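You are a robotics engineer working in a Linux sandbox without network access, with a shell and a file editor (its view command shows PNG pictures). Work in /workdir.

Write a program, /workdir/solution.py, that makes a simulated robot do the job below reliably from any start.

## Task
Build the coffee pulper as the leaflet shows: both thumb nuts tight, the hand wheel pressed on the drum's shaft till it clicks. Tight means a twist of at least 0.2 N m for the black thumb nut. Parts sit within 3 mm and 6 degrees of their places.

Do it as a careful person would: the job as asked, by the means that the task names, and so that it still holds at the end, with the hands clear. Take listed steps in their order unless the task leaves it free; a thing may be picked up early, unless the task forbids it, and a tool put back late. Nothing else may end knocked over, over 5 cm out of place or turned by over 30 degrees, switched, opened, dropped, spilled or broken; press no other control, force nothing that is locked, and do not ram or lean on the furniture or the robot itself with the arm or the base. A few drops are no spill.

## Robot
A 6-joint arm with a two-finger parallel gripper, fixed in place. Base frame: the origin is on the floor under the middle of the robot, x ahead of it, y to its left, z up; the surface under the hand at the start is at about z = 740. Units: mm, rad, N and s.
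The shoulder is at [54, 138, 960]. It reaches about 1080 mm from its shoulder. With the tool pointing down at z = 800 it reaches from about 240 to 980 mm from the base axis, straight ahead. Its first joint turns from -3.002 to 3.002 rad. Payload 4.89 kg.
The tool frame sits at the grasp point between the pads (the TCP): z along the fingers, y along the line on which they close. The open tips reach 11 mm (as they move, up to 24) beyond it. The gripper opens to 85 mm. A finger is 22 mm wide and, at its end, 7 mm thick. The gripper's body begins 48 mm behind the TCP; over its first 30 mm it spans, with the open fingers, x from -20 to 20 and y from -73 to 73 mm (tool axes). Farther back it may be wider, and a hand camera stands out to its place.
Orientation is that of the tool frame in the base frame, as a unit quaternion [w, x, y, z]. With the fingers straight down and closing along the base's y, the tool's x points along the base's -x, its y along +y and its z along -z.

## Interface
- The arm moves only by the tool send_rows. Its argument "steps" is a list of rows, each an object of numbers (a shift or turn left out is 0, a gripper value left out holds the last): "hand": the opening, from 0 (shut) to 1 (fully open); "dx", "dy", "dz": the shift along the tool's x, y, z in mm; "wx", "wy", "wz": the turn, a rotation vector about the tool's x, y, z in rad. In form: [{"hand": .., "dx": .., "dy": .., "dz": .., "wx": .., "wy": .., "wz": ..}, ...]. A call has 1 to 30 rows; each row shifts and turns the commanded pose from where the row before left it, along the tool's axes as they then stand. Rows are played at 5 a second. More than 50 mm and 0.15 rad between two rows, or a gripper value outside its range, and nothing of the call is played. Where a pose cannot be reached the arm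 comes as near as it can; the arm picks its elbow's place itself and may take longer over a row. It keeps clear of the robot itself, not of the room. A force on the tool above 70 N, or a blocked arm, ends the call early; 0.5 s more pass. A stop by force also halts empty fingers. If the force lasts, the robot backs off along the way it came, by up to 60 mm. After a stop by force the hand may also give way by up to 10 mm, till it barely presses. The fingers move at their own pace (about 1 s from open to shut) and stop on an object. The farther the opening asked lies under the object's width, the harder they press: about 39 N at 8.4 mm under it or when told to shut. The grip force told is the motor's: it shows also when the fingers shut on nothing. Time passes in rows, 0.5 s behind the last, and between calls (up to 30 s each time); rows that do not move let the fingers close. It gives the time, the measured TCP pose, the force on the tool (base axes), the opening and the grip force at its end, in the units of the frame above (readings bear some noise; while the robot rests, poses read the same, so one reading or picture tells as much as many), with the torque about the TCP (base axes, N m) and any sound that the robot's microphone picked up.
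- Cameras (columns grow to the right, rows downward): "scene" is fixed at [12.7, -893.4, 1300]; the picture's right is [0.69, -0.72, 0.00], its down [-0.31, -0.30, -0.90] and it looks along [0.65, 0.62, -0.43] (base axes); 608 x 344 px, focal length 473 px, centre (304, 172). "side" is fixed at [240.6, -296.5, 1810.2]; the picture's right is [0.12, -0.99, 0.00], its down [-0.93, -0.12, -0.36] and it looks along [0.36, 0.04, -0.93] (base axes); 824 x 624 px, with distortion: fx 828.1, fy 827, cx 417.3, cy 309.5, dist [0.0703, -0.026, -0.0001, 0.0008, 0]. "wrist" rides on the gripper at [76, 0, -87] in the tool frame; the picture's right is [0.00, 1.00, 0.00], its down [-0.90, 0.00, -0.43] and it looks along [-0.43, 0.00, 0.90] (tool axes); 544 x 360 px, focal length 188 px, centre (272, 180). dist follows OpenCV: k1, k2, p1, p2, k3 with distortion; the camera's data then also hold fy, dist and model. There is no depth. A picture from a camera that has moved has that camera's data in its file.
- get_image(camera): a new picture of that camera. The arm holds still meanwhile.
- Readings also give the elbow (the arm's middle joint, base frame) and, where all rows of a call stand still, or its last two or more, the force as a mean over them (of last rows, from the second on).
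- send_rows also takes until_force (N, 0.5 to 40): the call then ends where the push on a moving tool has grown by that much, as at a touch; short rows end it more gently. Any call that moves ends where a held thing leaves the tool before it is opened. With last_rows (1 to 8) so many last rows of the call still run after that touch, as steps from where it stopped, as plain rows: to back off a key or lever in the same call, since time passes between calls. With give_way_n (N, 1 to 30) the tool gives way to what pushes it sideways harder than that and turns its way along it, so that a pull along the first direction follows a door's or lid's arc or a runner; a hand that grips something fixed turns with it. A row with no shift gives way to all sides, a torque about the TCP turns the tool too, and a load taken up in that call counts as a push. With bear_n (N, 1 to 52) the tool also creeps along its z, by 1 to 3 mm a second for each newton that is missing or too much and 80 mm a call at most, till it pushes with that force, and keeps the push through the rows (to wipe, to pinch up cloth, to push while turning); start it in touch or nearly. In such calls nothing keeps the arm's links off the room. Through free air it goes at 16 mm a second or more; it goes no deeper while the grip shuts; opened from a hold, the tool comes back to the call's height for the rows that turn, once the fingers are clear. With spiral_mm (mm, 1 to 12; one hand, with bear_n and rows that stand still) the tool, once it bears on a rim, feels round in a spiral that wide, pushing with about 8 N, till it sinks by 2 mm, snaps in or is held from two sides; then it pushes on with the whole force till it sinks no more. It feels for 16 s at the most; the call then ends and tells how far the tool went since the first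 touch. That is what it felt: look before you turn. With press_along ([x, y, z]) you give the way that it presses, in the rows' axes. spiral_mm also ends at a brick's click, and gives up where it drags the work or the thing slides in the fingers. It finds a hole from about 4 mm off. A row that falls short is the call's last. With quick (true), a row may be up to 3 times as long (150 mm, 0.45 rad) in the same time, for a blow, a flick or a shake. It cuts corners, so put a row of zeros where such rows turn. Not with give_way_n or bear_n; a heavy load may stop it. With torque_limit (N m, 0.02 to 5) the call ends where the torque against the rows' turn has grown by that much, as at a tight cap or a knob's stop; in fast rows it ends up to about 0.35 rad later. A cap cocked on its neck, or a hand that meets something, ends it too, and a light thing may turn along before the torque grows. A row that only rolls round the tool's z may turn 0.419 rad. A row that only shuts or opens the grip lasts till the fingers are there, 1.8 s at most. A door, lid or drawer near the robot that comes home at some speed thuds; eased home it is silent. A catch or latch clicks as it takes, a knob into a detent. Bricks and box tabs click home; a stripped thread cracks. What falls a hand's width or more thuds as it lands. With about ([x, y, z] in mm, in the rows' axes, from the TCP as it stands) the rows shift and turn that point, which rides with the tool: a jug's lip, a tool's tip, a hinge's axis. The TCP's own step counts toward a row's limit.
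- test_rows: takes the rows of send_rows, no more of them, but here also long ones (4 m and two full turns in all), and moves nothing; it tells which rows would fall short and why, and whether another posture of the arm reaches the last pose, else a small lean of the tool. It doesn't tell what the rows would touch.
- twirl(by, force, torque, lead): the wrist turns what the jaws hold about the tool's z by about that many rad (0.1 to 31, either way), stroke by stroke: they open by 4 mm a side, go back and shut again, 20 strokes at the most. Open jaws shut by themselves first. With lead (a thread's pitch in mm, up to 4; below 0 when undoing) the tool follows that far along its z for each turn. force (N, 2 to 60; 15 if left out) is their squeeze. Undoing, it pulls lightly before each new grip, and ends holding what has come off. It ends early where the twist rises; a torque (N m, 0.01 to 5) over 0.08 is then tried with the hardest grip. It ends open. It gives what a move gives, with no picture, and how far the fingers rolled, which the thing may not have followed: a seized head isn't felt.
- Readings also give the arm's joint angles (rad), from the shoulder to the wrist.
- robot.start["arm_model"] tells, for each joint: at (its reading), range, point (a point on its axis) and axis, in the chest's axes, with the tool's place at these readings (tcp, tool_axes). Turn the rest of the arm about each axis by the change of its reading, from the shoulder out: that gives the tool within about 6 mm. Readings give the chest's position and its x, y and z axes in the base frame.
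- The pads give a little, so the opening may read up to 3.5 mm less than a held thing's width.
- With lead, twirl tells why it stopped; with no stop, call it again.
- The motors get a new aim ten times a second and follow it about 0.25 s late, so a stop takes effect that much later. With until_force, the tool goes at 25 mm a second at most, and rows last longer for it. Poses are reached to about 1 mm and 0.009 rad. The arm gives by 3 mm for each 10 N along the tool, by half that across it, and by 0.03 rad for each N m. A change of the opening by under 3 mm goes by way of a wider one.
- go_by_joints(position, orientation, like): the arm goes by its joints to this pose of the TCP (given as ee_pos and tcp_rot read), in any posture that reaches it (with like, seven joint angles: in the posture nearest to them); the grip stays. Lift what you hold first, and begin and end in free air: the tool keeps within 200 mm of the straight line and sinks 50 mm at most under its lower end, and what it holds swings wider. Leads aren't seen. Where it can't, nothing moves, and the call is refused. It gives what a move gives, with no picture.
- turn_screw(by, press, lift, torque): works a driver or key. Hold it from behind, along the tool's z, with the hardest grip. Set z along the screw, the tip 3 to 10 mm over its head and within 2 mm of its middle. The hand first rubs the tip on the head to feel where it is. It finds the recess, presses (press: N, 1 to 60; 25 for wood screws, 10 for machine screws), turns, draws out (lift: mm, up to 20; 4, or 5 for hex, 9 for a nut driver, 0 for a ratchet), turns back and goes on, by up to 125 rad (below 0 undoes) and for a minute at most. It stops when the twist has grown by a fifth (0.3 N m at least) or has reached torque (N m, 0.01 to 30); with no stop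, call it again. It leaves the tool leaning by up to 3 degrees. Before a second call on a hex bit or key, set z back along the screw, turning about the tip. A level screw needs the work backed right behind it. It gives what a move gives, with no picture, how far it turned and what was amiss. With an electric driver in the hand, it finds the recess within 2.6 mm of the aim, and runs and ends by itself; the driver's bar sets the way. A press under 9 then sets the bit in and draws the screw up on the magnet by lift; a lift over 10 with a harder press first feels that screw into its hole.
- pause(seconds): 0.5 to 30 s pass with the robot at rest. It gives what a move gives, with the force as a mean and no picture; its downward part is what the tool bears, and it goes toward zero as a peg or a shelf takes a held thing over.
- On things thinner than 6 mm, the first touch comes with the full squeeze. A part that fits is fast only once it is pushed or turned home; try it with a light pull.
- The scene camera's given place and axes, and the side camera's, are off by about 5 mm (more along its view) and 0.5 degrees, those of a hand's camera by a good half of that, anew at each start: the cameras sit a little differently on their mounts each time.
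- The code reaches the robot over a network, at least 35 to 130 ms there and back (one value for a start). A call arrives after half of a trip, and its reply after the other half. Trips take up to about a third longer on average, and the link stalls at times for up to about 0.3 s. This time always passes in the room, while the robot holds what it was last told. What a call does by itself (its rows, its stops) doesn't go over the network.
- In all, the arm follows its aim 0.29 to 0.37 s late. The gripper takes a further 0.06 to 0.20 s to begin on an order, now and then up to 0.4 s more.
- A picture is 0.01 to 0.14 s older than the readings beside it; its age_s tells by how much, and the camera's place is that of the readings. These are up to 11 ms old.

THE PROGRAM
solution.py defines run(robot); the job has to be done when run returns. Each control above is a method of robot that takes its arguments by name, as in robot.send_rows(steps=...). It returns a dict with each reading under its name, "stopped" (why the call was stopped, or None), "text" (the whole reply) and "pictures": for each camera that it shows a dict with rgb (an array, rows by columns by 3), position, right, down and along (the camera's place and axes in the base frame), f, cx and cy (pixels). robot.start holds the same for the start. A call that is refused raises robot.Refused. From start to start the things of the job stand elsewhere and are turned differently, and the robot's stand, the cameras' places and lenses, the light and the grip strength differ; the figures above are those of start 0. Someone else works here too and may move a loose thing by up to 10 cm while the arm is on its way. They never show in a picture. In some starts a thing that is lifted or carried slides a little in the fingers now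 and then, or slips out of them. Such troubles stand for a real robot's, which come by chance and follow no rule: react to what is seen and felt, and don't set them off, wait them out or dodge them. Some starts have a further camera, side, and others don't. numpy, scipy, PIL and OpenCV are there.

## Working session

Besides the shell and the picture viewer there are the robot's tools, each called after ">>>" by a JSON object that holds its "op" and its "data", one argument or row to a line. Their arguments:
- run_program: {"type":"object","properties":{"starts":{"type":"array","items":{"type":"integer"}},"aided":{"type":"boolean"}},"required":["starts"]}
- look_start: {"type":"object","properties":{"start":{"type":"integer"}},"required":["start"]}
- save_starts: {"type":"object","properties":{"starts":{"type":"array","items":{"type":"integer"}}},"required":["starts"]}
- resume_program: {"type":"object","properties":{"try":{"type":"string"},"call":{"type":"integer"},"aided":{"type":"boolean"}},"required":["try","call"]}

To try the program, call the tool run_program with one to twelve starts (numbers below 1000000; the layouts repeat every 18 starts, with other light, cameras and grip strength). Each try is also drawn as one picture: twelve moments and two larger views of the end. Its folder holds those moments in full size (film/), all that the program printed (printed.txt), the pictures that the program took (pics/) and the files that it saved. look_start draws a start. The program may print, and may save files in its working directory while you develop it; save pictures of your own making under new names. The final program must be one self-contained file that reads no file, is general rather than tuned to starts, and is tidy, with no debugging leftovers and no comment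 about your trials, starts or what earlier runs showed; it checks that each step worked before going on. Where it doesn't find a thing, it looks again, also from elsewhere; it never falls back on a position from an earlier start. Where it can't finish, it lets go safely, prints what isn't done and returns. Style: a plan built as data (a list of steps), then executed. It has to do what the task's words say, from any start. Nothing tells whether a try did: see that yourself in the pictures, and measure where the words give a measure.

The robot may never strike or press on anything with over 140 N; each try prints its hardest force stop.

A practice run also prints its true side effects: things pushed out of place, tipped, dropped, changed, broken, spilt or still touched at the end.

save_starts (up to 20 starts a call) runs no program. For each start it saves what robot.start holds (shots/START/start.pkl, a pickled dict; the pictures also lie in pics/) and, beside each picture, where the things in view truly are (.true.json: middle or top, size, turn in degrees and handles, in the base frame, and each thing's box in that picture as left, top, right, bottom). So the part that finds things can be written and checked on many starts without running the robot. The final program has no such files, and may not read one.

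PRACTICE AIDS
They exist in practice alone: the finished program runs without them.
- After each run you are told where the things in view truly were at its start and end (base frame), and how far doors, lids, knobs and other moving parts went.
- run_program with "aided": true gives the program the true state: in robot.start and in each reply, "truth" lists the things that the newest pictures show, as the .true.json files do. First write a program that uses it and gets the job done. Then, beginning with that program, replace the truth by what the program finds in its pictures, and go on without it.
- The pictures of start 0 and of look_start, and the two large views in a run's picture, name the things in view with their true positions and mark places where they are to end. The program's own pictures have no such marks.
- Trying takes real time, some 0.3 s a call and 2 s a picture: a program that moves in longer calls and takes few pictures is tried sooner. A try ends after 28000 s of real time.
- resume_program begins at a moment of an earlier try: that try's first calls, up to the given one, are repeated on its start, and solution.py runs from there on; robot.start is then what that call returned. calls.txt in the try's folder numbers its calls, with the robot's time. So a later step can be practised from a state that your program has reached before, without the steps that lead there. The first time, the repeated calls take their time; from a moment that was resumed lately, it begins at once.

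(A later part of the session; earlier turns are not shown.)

```bash
cd /workdir && ls && cat build.sh && wc -l src/*.py dev/*.py && cat dev/tail.py
```

```text
build.sh
dev
o.png
o1.txt
o11.png
o2.txt
o8.png
pics
runs
shots
solution.py
src
start0
#!/bin/bash
# build.sh [dev [extra.py]]
cd /workdir; cat src/*.py > solution.py
if [ "$1" = dev ]; then cat dev/tail.py >> solution.py; [ -n "$2" ] && cat "$2" >> solution.py; fi
python3 -m pyflakes solution.py 2>/dev/null; python3 -c "import ast;ast.parse(open('solution.py').read())"; wc -l solution.py
   219 src/a_geom.py
   162 src/b_parts.py
   470 src/c_vision.py
   131 src/d_arm.py
   243 src/e_plan.py
   580 src/f_job.py
    15 dev/b1.py
    11 dev/b2.py
    10 dev/b3.py
    21 dev/drop.py
     8 dev/ed.py
    18 dev/f1.py
    11 dev/f2.py
    33 dev/fh.py
    84 dev/fit0.py
    23 dev/g1.py
    13 dev/g2.py
    16 dev/h1.py
    16 dev/h2.py
    21 dev/h3.py
    16 dev/hb.py
    47 dev/lib0.py
    21 dev/load.py
    13 dev/mont.py
    11 dev/ortho.py
    27 dev/p1.py
    28 dev/pfit.py
    38 dev/pl.py
     4 dev/t1.py
     9 dev/t2.py
    46 dev/t3.py
    10 dev/t4.py
    13 dev/t5.py
     6 dev/t6.py
    13 dev/t7.py
     9 dev/t8.py
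    16 dev/t9.py
    63 dev/tail.py
    10 dev/tri.py
    13 dev/truth.py
    21 dev/v.py
    41 dev/x_util.py
  2580 total


# ---- dev only
import pickle as _pk, time as _tm, functools as _ft, traceback as _tb, builtins as _bi
_N=[0]; _T0=_tm.time(); _LOG=open('log.txt','w',buffering=1); _OUT=[]
def _p(*a): _bi.print(*a,file=_LOG)
def print(*a):
    _p('##',*a)
    s=' '.join(map(str,a))
    if 'in place' not in s: _OUT.append(f'c{_C[0]} '+s[4:60])
def _r(x,n=1): return str((np.round(np.asarray(x,float),n)+0.0).tolist()).replace(' ','').replace('.0,',',').replace('.0]',']')
def _wrap(cls,name,before=None,after=None):
    f=getattr(cls,name)
    @_ft.wraps(f)
    def g(self,*a,**k):
        s=before(self,*a,**k) if before else None
        r=f(self,*a,**k)
        if after: after(self,s,r,*a,**k)
        return r
    setattr(cls,name,g)
def _d(A,B): M=inv(B)@A; return f'{_r(M[:3,3])}{_r(np.degrees(rotvec(M)))}'
def _t(j): return f"[{j.arm.reply['t']:.0f}|c{_C[0]}|p{_N[0]}]"
_C=[0]; _LAST={}
class _Rob:
    def __init__(s,r): s._r=r; s.start=r.start; s.Refused=r.Refused
    def __getattr__(s,n):
        def f(**k):
            r=getattr(s._r,n)(**k); _C[0]+=1; _LAST[n]=r
            if n!='get_image' and (r.get('heard') or n=='twirl' and r['stopped'] or 'spiral_mm' in k or (r['stopped'] and 'as was asked' not in r['stopped'])): _p('   !',n,f'c{_C[0]}',r['t'],(r['stopped'] or '').replace('; the commanded pose is now the measured one','')[:150],r.get('heard') or '',r.get('fingers rolled') or '',_r(r['force'],0),r['grip_width'])
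            return r
        return f
def _true(j,k,at):
    ts=[t for t in _LAST.get('get_image',{}).get('truth') or [] if t['name'].split()[-1]==k.name]
    if not ts: return ''
    t=min(ts,key=lambda t:np.linalg.norm(t['centre']-at)); return f"TRUE{_r(t['centre']-at,0)}t{t['tilt']}"
def _after_look(j,s,r,*a):
    im=_LAST['get_image']; _N[0]+=1
    _pk.dump(dict(pic=im['pictures']['wrist'],truth=im.get('truth'),at=j.arm.at,width=j.arm.width,mount=j.vision.mount,wood=j.vision.wood,call=_C[0],things=[(t.kind.name,t.pose) for t in j.bench.things],bare=j.bare,grasp=s and (s.kind.name,s.tool,s.width)),open(f'p{_N[0]:03d}.pkl','wb'))
    if s and s is not j.grasp: _p(f'    p{_N[0]} SLID',_d(inv(j.grasp.tool)@s.tool,np.eye(4)),_true(j,s.kind,j.grasp.part_at(j.arm.at).middle),'was',_true(j,s.kind,s.part_at(j.arm.at).middle))
_wrap(Job,'look',lambda j,*a:j.grasp,_after_look)
def _stock(j,s,r,p): _p(_t(j),'stock',' '.join(f'{t.kind.name[:2]}{_r(t.middle,0)}{t.score:.2f}' for t in j.bench.things if t not in j.seated.values() and not any(u.kind is t.kind and np.linalg.norm(u.middle-t.middle)<8 and u.score for u in s)),'bare',len(j.bare))
_wrap(Job,'take_stock',lambda j,p:list(j.bench.things),_stock)
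_wrap(Job,'inspect',lambda j,p:p.pose,lambda j,s,r,p:_p(_t(j),'inspect',p.kind.name,_r(p.middle,0),f'{p.score:.2f} moved {np.linalg.norm(p.middle-apply(s,p.kind.shape.middle)):.0f} rest {np.argmax([p.pose[2,:3]@q[2,:3] for q in p.kind.rests])} tilt {min(degrees_between(p.pose[2,:3],q[2,:3]) for q in p.kind.rests):.0f}'+' TUMBLED'*bool(p.awkward),_true(j,p.kind,p.middle)))
_wrap(Vision,'locate_tumbled',None,lambda v,s,r,k,pics,*a:_p(f'    p{_N[0]} tumbled? {k.name} {r.score:.2f} n{r.points} pics {len(pics)}',_r(r.middle,0),_true(None,k,r.middle)))
_wrap(Job,'choose',None,lambda j,s,r,p,st:_p('    choose',r and f'cost {r[0].cost:.1f} w{r[0].grasp.width} g{r[0].grasp.cost:.1f} lean {degrees_between((r[0].start@r[0].grasp.tool)[:3,2],-Z):.0f}>{degrees_between((r[0].end@r[0].grasp.tool)[:3,2],-Z):.0f} '+('' if r[1] else 'VIA '+_r(r[0].end[:3,3],0))))
_FITS=[]
_wrap(Vision,"fit",None,lambda v,s,r,*a,**k:_LAST.__setitem__("nudged",r) if len(a)>3 and a[3] is NUDGED else 0)
_wrap(Vision,'judge',None,lambda v,s,r,*a,**k:(_FITS.append(r),_FITS.__delitem__(slice(0,-10))))
_wrap(Job,'pick',None,lambda j,s,r,p,m:_p(f'    picked c{_C[0]} w',j.arm.width,f'seen {_LAST["nudged"].score:.2f} n{_LAST["nudged"].points}'))
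def _cf(j,s,r,p):
    if gap(s,j.frame.pose)[0]>0.8 or gap(s,j.frame.pose)[1]>0.4: _p(f'    p{_N[0]} frame',_d(j.frame.pose,s),_true(j,FRAME,j.frame.middle))
_wrap(Job,'check_frame',lambda j,p:j.frame.pose,_cf)
def _off(j,T): return _r((j.grasp.part_at(j.arm.at).middle-apply(T,j.grasp.kind.shape.middle))@j.frame.pose[:3,:3])
_wrap(Job,'push_home',lambda j,T,*a:_true(j,j.grasp.kind,j.grasp.part_at(j.arm.at).middle),lambda j,s,r,T,*a:_p(_t(j),' push',s,'->',_off(j,T),'F',_r(j.arm.force@j.frame.pose[:3,:3],0),r))
def _sits(j,s,r,p,st,pics):
    S=j.frame.pose@st.seat
    _p(_t(j),' sits',r,f'{_FITS[-2].score:.2f}/{_FITS[-1].score:.2f} n{_FITS[-1].points}',_r(misfit(p.kind,_FITS[-1].pose,S)),_true(j,p.kind,apply(S,p.kind.shape.middle)))
_wrap(Job,'sits',None,_sits)
_run=run
def run(robot):
    try: _run(_Rob(robot))
    except Exception: _p(_tb.format_exc()); _OUT.append(_tb.format_exc()[-500:])
    _bi.print('\n'.join(_OUT[-8:]),f'{_tm.time()-_T0:.0f}s')
```

```bash
cd /workdir && cat src/a_geom.py src/b_parts.py
```

```text
import contextlib
import itertools
import math
from dataclasses import dataclass
from functools import cached_property, lru_cache

import cv2
import numpy as np
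from numpy.linalg import inv
from scipy.spatial import ConvexHull
from scipy.spatial.transform import Rotation

# ---------------------------------------------------------------- poses (4 x 4, mm)

X, Y, Z = np.eye(3)
TABLE_Z = 740.0
BOARD_Z = 749.0


def unit(v):
    v = np.asarray(v, float)
    return v / np.maximum(np.linalg.norm(v, axis=-1, keepdims=True), 1e-12)


def pose(at=(0, 0, 0), axes=None):
    T = np.eye(4)
    T[:3, 3] = at
    if axes is not None:
        T[:3, :3] = axes
    return T


def shift(x=0.0, y=0.0, z=0.0):
    return pose((x, y, z))


def spin(vector, about=(0, 0, 0)):
    """The turn by a rotation vector about a point."""
    R = cv2.Rodrigues(np.asarray(vector, float))[0]
    return pose(about - R @ np.asarray(about, float), R)


def turn(axis, degrees):
    return spin(np.asarray(axis, float) * math.radians(degrees))


def apply(T, points):
    return np.asarray(points, float) @ T[:3, :3].T + T[:3, 3]


def rotvec(T):
    return Rotation.from_matrix(T[:3, :3]).as_rotvec()


def degrees_between(a, b):
    return math.degrees(math.acos(np.clip(unit(a) @ unit(b), -1, 1)))


def gap(A, B):
    """Distance (mm) and angle (degrees) between two poses."""
    return np.linalg.norm(A[:3, 3] - B[:3, 3]), math.degrees(np.linalg.norm(rotvec(inv(A) @ B)))


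def heading(v):
    return math.degrees(math.atan2(v[1], v[0]))


def across(axis):
    """Two unit vectors square to the axis and to each other."""
    u = unit(np.cross(axis, X if abs(axis[0]) < 0.9 else Y))
    return u, np.cross(axis, u)


def circle(centre, axis, radius, count):
    u, v = across(axis)
    a = (np.arange(count)[:, None] + 0.5) * 2 * np.pi / count
    return centre + radius * (np.cos(a) * u + np.sin(a) * v), np.cos(a) * v - np.sin(a) * u


# ---------------------------------------------------------------- shapes

class Piece:
    """A convex body. A round one also has its axis: (end, other end, radius)."""

    def __init__(self, corners, axis=None):
        self.corners = np.asarray(corners, float)
        self.planes = np.unique(ConvexHull(self.corners).equations.round(5) + 0.0, axis=0)
        self.axis = axis

    def edges(self, step):
        """Points and directions along each edge."""
        if self.axis:
            a, b, radius = self.axis
            return [circle(end, unit(b - a), radius, max(10, int(6.3 * radius / step))) for end in (a, b)]
        on = np.abs(self.corners @ self.planes[:, :3].T + self.planes[:, 3]) < 0.01
        lines = []
        for i, j in itertools.combinations(range(len(on)), 2):
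            if (on[i] & on[j]).sum() >= 2:
                a, b = self.corners[[i, j]]
                count = int(np.linalg.norm(b - a) / step)
                if count:
                    share = (np.arange(count)[:, None] + 0.5) / count
                    lines.append((a + share * (b - a), np.tile(unit(b - a), (count, 1))))
        return lines


def box(xs, ys, zs):
    return Piece(list(itertools.product(xs, ys, zs)))


def rod(a, b, radius):
    a, b = np.array(a, float), np.array(b, float)
    return Piece(np.vstack([circle(end, unit(b - a), radius, 16)[0] for end in (a, b)]), (a, b, radius))


def post(x, y, zs, radius):
    return rod((x, y, zs[0]), (x, y, zs[1]), radius)


def prism(xs, section):
    """A body with a convex (y, z) section, between two values of x."""
    return Piece([(x, y, z) for x in xs for y, z in section])


class Shape:
    """A union of convex pieces.

    Plain pieces hide and collide, but show no edges; rings (centre, axis, radius) are further edges, as of holes.
    """

    def __init__(self, pieces, plain=(), rings=(), step=3.1):
        self.drawn, self.pieces, self.rings, self.step = pieces, [*pieces, *plain], rings, step
        self.planes = np.vstack([p.planes for p in self.pieces])
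        self.first = np.cumsum([0] + [len(p.planes) for p in self.pieces[:-1]])
        self.corners = np.vstack([p.corners for p in self.pieces])
        self.low, self.high = self.corners.min(0), self.corners.max(0)
        self.middle = (self.low + self.high) / 2
        self.radius = np.linalg.norm(self.corners - self.middle, axis=1).max()

    @cached_property
    def edges(self):
        """Points and directions along the edges that a picture can show."""
        lines = []
        for piece in self.drawn:
            for points, along in piece.edges(self.step):
                real = self.depth(points) > -0.3 if piece.axis else self.is_crease(points, along)
                lines.append(np.hstack([points, along])[real])
        for centre, axis, radius in self.rings:
            lines.append(np.hstack(circle(np.array(centre, float), axis, radius, max(10, int(6.3 * radius / self.step)))))
        return np.hsplit(np.vstack(lines), 2)

    @cached_property
    def skin(self):
        """The points with which the shape first touches another."""
        points = [self.corners]
        for piece in self.pieces:
            if piece.axis:
                a, b, radius = piece.axis
                count = 2 + int(np.linalg.norm(b - a) / max(self.step, radius / 3))
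                points += [circle(c, unit(b - a), radius, 16)[0] for c in np.linspace(a, b, count)]
            else:
                points += [line for line, _ in piece.edges(self.step)]
        return np.vstack(points)

    @cached_property
    def core(self):
        """Points spread through the body."""
        points = np.random.default_rng(0).uniform(self.low, self.high, (4000, 3))
        return points[self.depth(points) < -0.6][:60]

    def depth(self, points):
        """How far each point lies outside the shape (at least); negative inside."""
        return np.maximum.reduceat(points @ self.planes[:, :3].T + self.planes[:, 3], self.first, axis=1).min(1)

    def least_depth(self, points, limit):
        near = points[np.all((points > self.low - limit) & (points < self.high + limit), axis=1)]
        return min(limit, self.depth(near).min()) if len(near) else limit

    def is_crease(self, points, along):
        probes = points[:, None] + circle(np.zeros(3), along[0], 0.3, 24)[0]
        inside = (self.depth(probes.reshape(-1, 3)) < 0).reshape(len(points), 24).sum(1)
        return (inside % 12) != 0

    def hides(self, points, eye):
        """Whether the shape lies between each point and the eye (one place, or one for each point)."""
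        start = points @ self.planes[:, :3].T + self.planes[:, 3] + 0.05
        rate = (eye - points) @ self.planes[:, :3].T
        cross = -start / np.where(np.abs(rate) < 1e-9, 1e-9, rate)
        enter = np.maximum.reduceat(np.where(rate < -1e-9, cross, 0), self.first, axis=1)
        leave = np.minimum.reduceat(np.where(rate < -1e-9, 1, cross), self.first, axis=1)
        return (np.minimum(leave, 1) > np.maximum(enter, 0) + 1e-4).any(1)

    def outline(self, eye):
        """Points and directions of the edges and the round sides that are seen from the eye."""
        points, along = ([part] for part in self.edges)
        for a, b, radius in (piece.axis for piece in self.drawn if piece.axis):
            axis = unit(b - a)
            out = eye - a - axis * (axis @ (eye - a))
            far = np.linalg.norm(out)
            if far > 1.5 * radius:
                count = max(1, int(np.linalg.norm(b - a) / self.step))
                line = a + (np.arange(count)[:, None] + 0.5) / count * (b - a)
                side = np.cross(axis, out) * math.sqrt(1 - (radius / far) ** 2)
                points += [line + radius / far * (out * radius / far + s * side) for s in (1, -1)]
                along += [np.tile(axis, (count, 1))] * 2
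        points, along = np.vstack(points), np.vstack(along)
        seen = ~self.hides(points, eye)
        return points[seen], along[seen]


def clearance(shape, T, other, U, limit=20.0):
    """The distance between two shapes at their poses, up to a limit; negative where they overlap."""
    M = inv(U) @ T
    middle = apply(M, shape.middle)
    if np.linalg.norm(middle - np.clip(middle, other.low, other.high)) > shape.radius + limit:
        return limit
    return shape.least_depth(apply(inv(M), other.skin), other.least_depth(apply(M, shape.skin), limit))


# ---------------------------------------------------------------- the gripper and the kit

PAD_HALF = 11.0
PAD_LENGTH = 37.0


def tip_reach(width):
    """How far the finger tips reach beyond the TCP at an opening."""
    return math.sqrt(57 ** 2 - (width / 2 - 6) ** 2) - 32.8


@lru_cache(maxsize=None)
def gripper(width):
    """The gripper and its camera in the tool frame, at an opening in whole mm."""
    h, t = width / 2, tip_reach(width)
    elbow = (63 + width / 8, -64 - width / 3.4)
    sections = [(PAD_HALF, [(h, t), (h + 7.5, t), (h + 7.5, t - PAD_LENGTH), (h, t - PAD_LENGTH)]),
                (7.5, [(h + 7, t - 6), (h + 13, t - 8), (h + 14, t - 45), (h + 7, t - 45)]),
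                (14, [(h + 1, t - 44), (h + 14, t - 38), (h + 31, t - 48), (h + 31, t - 60), (h + 1, t - 58)]),
                (19.5, [(h + 1, t - 47), (h + 13, t - 47), (19, -88), (7, -88)]),
                (17, [(h + 20, t - 52), (h + 31, t - 50), elbow, (elbow[0] - 4, elbow[1] - 12), (30, -97), (25, -85)])]
    fingers = [prism((-x, x), [(side * y, z) for y, z in section]) for x, section in sections for side in (1, -1)]
    body = [box((-20, 20), (-30, 30), (-82, -48)), post(0, 0, (-190, -78), 39),
            box((-62, -30), (-22, 22), (-114, -68)), box((30, 99), (-17, 17), (-118, -83))]
    return Shape(fingers + body, step=5.0)


@dataclass
class Pinch:
    """A place where the pads can hold a part: a patch (half sizes across and along the approach) on either side."""
    centre: tuple
    closing: np.ndarray
    approach: np.ndarray
    width: float
    patch: tuple
    leans: range
    cost: float = 0.0
    slides: tuple = (0,)
    bites: tuple = (6, 9, 12, 16, 22)


@dataclass(eq=False)
class Kind:
    """What is known of a kind of thing.

    tint: middles and spreads of its log(red / green), log(blue / green) and log brightness, against the table's wood.
    downs: the directions that can point down when it rests, the usual one first.
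    twins: the turns that leave it the same; a round thing has its axis along z.
    likes: the turns that leave it looking nearly the same.
    berth: how much further the arm keeps off it.
    least: the score that close pictures have to reach; the plainer the shape, the more.
    """
    name: str
    shape: Shape
    tint: tuple
    downs: tuple = (-Z,)
    twins: tuple = (np.eye(4),)
    round: bool = False
    pinches: tuple = ()
    likes: tuple = ()
    berth: float = 0.0
    least: float = 0.32

    @cached_property
    def rests(self):
        """Its poses on a level surface, with its middle over the origin."""
        rests = []
        for down in self.downs:
            R = turn(unit(np.cross(down, -Z)) if abs(down[2]) < 1 else X, degrees_between(down, -Z))
            rests.append(shift(*-apply(R, self.shape.middle)[:2], -apply(R, self.shape.corners)[:, 2].min()) @ R)
        return rests


def frame_shape():
    pieces = [box((-84, 84), (-88, 52), (0, 9)), box((-60, 60), (34, 48), (9, 104)), box((-60, 60), (-48, -30), (9, 32)),
              box((-28.5, 28.5), (-88, -84.3), (9, 16))]
    for s in (1, -1):
        wall = (60 * s, 74 * s)
        pieces += [box(wall, (-48, -6.7), (9, 80)), box(wall, (6.7, 48), (9, 80)), box(wall, (-6.7, 6.7), (9, 68)),
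                   post(67 * s, 22, (80, 104), 3), post(67 * s, -22, (80, 89), 2.6), post(28 * s, 41, (104, 118), 3.8),
                   box((53 * s, 60 * s), (-48, -45), (32, 80)), box((53 * s, 60 * s), (-34, -30), (32, 80)),
                   box((28.5 * s, 32.5 * s), (-88, -48), (9, 16))]
    return Shape(pieces, step=4.1)


def plate_shape():
    bands = [box((-59, 59), (-5, 5), zs) for zs in ((0, 6), (20, 72))]
    return Shape(bands + [box(xs, (-5, 5), (6, 20)) for xs in ((-59, -21), (-7, 7), (21, 59))])


def chute_shape():
    slabs = [((-25, 25), 6.6, 26), ((25, 28), 20.6, 40), ((-28, -25), 20.6, 40)]
    return Shape([prism(xs, [(-17, 0), (17, 0), (-17, low), (17, high)]) for xs, low, high in slabs], step=2.6)


def hopper_shape():
    def corner(right, back, z, inset):
        return ((56 if z else 40) - inset) * (1 if right else -1), 30 - inset if back else (-60 if z else -39) + inset, z

    ring = [(0, 0), (1, 0), (1, 1), (0, 1)]
    walls = [Piece([corner(*c, z, inset) for c in (ring[k], ring[k - 1]) for z in zs for inset in (0, 2)])
             for k in range(4) for zs in ((0, 46), (46, 58))]
    return Shape(walls + [box((-55, 55), (-21, -9), (46, 58)), box((-40, 40), (29, 49), (0, 4.7)), box((-40, 40), (-40.5, -38), (0, 4.7))],
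                 rings=[((x, 41, 4.7), Z, 4.3) for x in (-28, 28)], step=4.1)


def wheel_shape():
    angles = np.linspace(0, 2 * np.pi, 17)
    rim = [Piece([(r * np.cos(a), r * np.sin(a), z) for r in (40.9, 49.9) for a in angles[k:k + 2] for z in (0.05, 9.95)]) for k in range(16)]
    return Shape([post(0, 0, (0, 20), 13), post(43, 0, (10, 53), 9), box((-41, 41), (-4, 4), (2, 7)), box((-4, 4), (-41, 41), (2, 7))],
                 rim, [((0, 0, z), Z, r) for z in (0, 10) for r in (40, 50)] + [((0, 0, z), Z, 6.3) for z in (0, 20)], step=4.1)


def rolls(step):
    return tuple(turn(Z, degrees) for degrees in range(0, 360, step))


NARROW, WIDE, HALF, AROUND = range(-30, 31, 15), range(-60, 61, 15), range(-90, 91, 15), range(-180, 180, 15)
HALF_TURN = rolls(180)

WOOD = (0, 0, 0), (0.06, 0.08, 0.6)
GREY = (-0.11, 0.19, 0.1), (0.07, 0.08, 0.6)
STEEL = (-0.14, 0.25, 0), (0.07, 0.09, 0.8)
BLACK = (-0.11, 0.24, -0.9), (0.08, 0.1, 0.3)
BLUE = (-0.38, 0.65, -0.5), (0.22, 0.2, 1)
COPPER = (0.27, -0.16, -0.1), (0.11, 0.12, 0.6)
BRASS = (0.1, -0.52, -0.4), (0.12, 0.2, 0.7)
RED = (0.55, 0.14, -0.4), (0.2, 0.13, 0.7)

BOARD = Kind("board", Shape([box((-120, 120), (-130, 130), (0, 9))], step=8.1), GREY, twins=HALF_TURN,
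             likes=tuple(shift(x, y) @ turn(Z, 90) for x in (-10, 10) for y in (-10, 10)))
LEAFLET = Kind("leaflet", Shape([prism((-210, 210), [(0, 2), (114, 265), (116, 264), (2, 1)])],
                                [prism((-209, 209), [(2, 0), (114, 260), (190, 0)])], step=10.1), GREY, berth=4)
FRAME = Kind("frame", frame_shape(), BLUE)
DRUM = Kind("drum", Shape([post(0, 0, zs, r) for zs, r in (((-58, 58), 28), ((-70, -58), 6), ((58, 76), 6), ((76, 86), 9.5), ((86, 106), 6))], step=4.1),
            COPPER, (Y,), rolls(5), True,
            (Pinch((0, 0, 0), X, Y, 56, (50, 0), HALF, slides=(0, 32, -32)),), (turn(Y, 180),))
CAP = Kind("cap", Shape([box((-7, 7), (-32, 32), (0, 12))], rings=[((0, y, z), Z, 3.4) for y in (-22, 22) for z in (0, 12)], step=2.1),
           BRASS, (-Z, X), HALF_TURN + tuple(spin(np.pi * axis, (0, 0, 6)) for axis in (X, Y)), False,
           (Pinch((0, 0, 6), Y, -Z, 64, (7.6, 6), HALF, slides=(0, 4, -4, 7.5, -7.5)),
            Pinch((0, 0, 6), X, -Z, 14, (26, 6), WIDE, slides=(0, 11, -11, 22, -22)),
            Pinch((0, 0, 6), Z, X, 12, (26, 7), WIDE, slides=(0, 20, -20))), least=0.41)
NUT = Kind("nut", Shape([post(0, 0, (0, 12), 7), post(0, 0, (12, 24), 13)], rings=[((0, 0, z), Z, 3.2) for z in (0, 24)], step=2.1),
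           BLACK, (-Z, Z, Y), rolls(15), True,
           (Pinch((0, 0, 18), X, -Z, 26, (0, 6), AROUND), Pinch((0, 0, 6), X, Z, 14, (0, 6), WIDE, 0.5)),
           (spin(np.pi * Y, (0, 0, 12)),))
PLATE = Kind("plate", plate_shape(), GREY, (-Z, Y, X, Z), likes=(spin(np.pi * Y, (0, 0, 36)),), least=0.47, pinches=(
    Pinch((0, 0, 36), Y, -Z, 10, (59, 36), AROUND, slides=(0, 20, -20)),
    *(Pinch((0, 0, 36), Z, face, 72, (59, 5), WIDE, slides=(0, 12, -12, 24, -24, 36, -36), bites=(5.5, 8, 12)) for face in (Y, -Y))))
CHUTE = Kind("chute", chute_shape(), STEEL, (-Z, Y, X, -X, unit((0, -19.4, 34))), likes=HALF_TURN[1:], least=0.42, pinches=(
    Pinch((0, 0, 14), X, -Z, 56, (16, 14), AROUND, slides=(0, 5, -5)), Pinch((0, 0, 11), Y, X, 34, (11, 28), AROUND, 1)))
HOPPER = Kind("hopper", hopper_shape(), STEEL,
              (-Z, Z, unit((46, 0, -16)), unit((-46, 0, -16)), unit((0, -46, -19.5)), unit((0, 53.3, 19))), pinches=(
                  Pinch((0, -15, 52), Y, -Z, 12, (45, 6), WIDE), Pinch((0, 29, 29), Y, -Z, 2, (38, 29), AROUND, 2),
                  Pinch((0, 40, 2.4), Z, -Y, 4.7, (38, 9), WIDE, 2)), likes=(spin(np.pi * Z, (0, -15, 0)),))
WHEEL = Kind("wheel", wheel_shape(), RED, (-Z, unit((-43, 0, 101))), pinches=(
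    *(Pinch((0, 0, 14), S[:3, 1], -Z, 26, (0, 6), WIDE if k % 2 == 0 else NARROW) for k, S in enumerate(rolls(45)[:4])),
    *(Pinch((43, 0, 34), S[:3, 1], -Z, 18, (0, 12), range(-65, 66, 10)) for S in rolls(45)[:4]),
    *(Pinch(apply(S, (44.4, 0, 5)), S[:3, 0], Z, 11, (0, 5), NARROW, 2, bites=(9, 12)) for S in rolls(45)[1::2]),
    *(Pinch(apply(S, (45, 0, 5)), Z, -S[:3, 0], 10, (10, 5), NARROW) for S in rolls(30)[2:-1])), likes=rolls(90)[1:])
```

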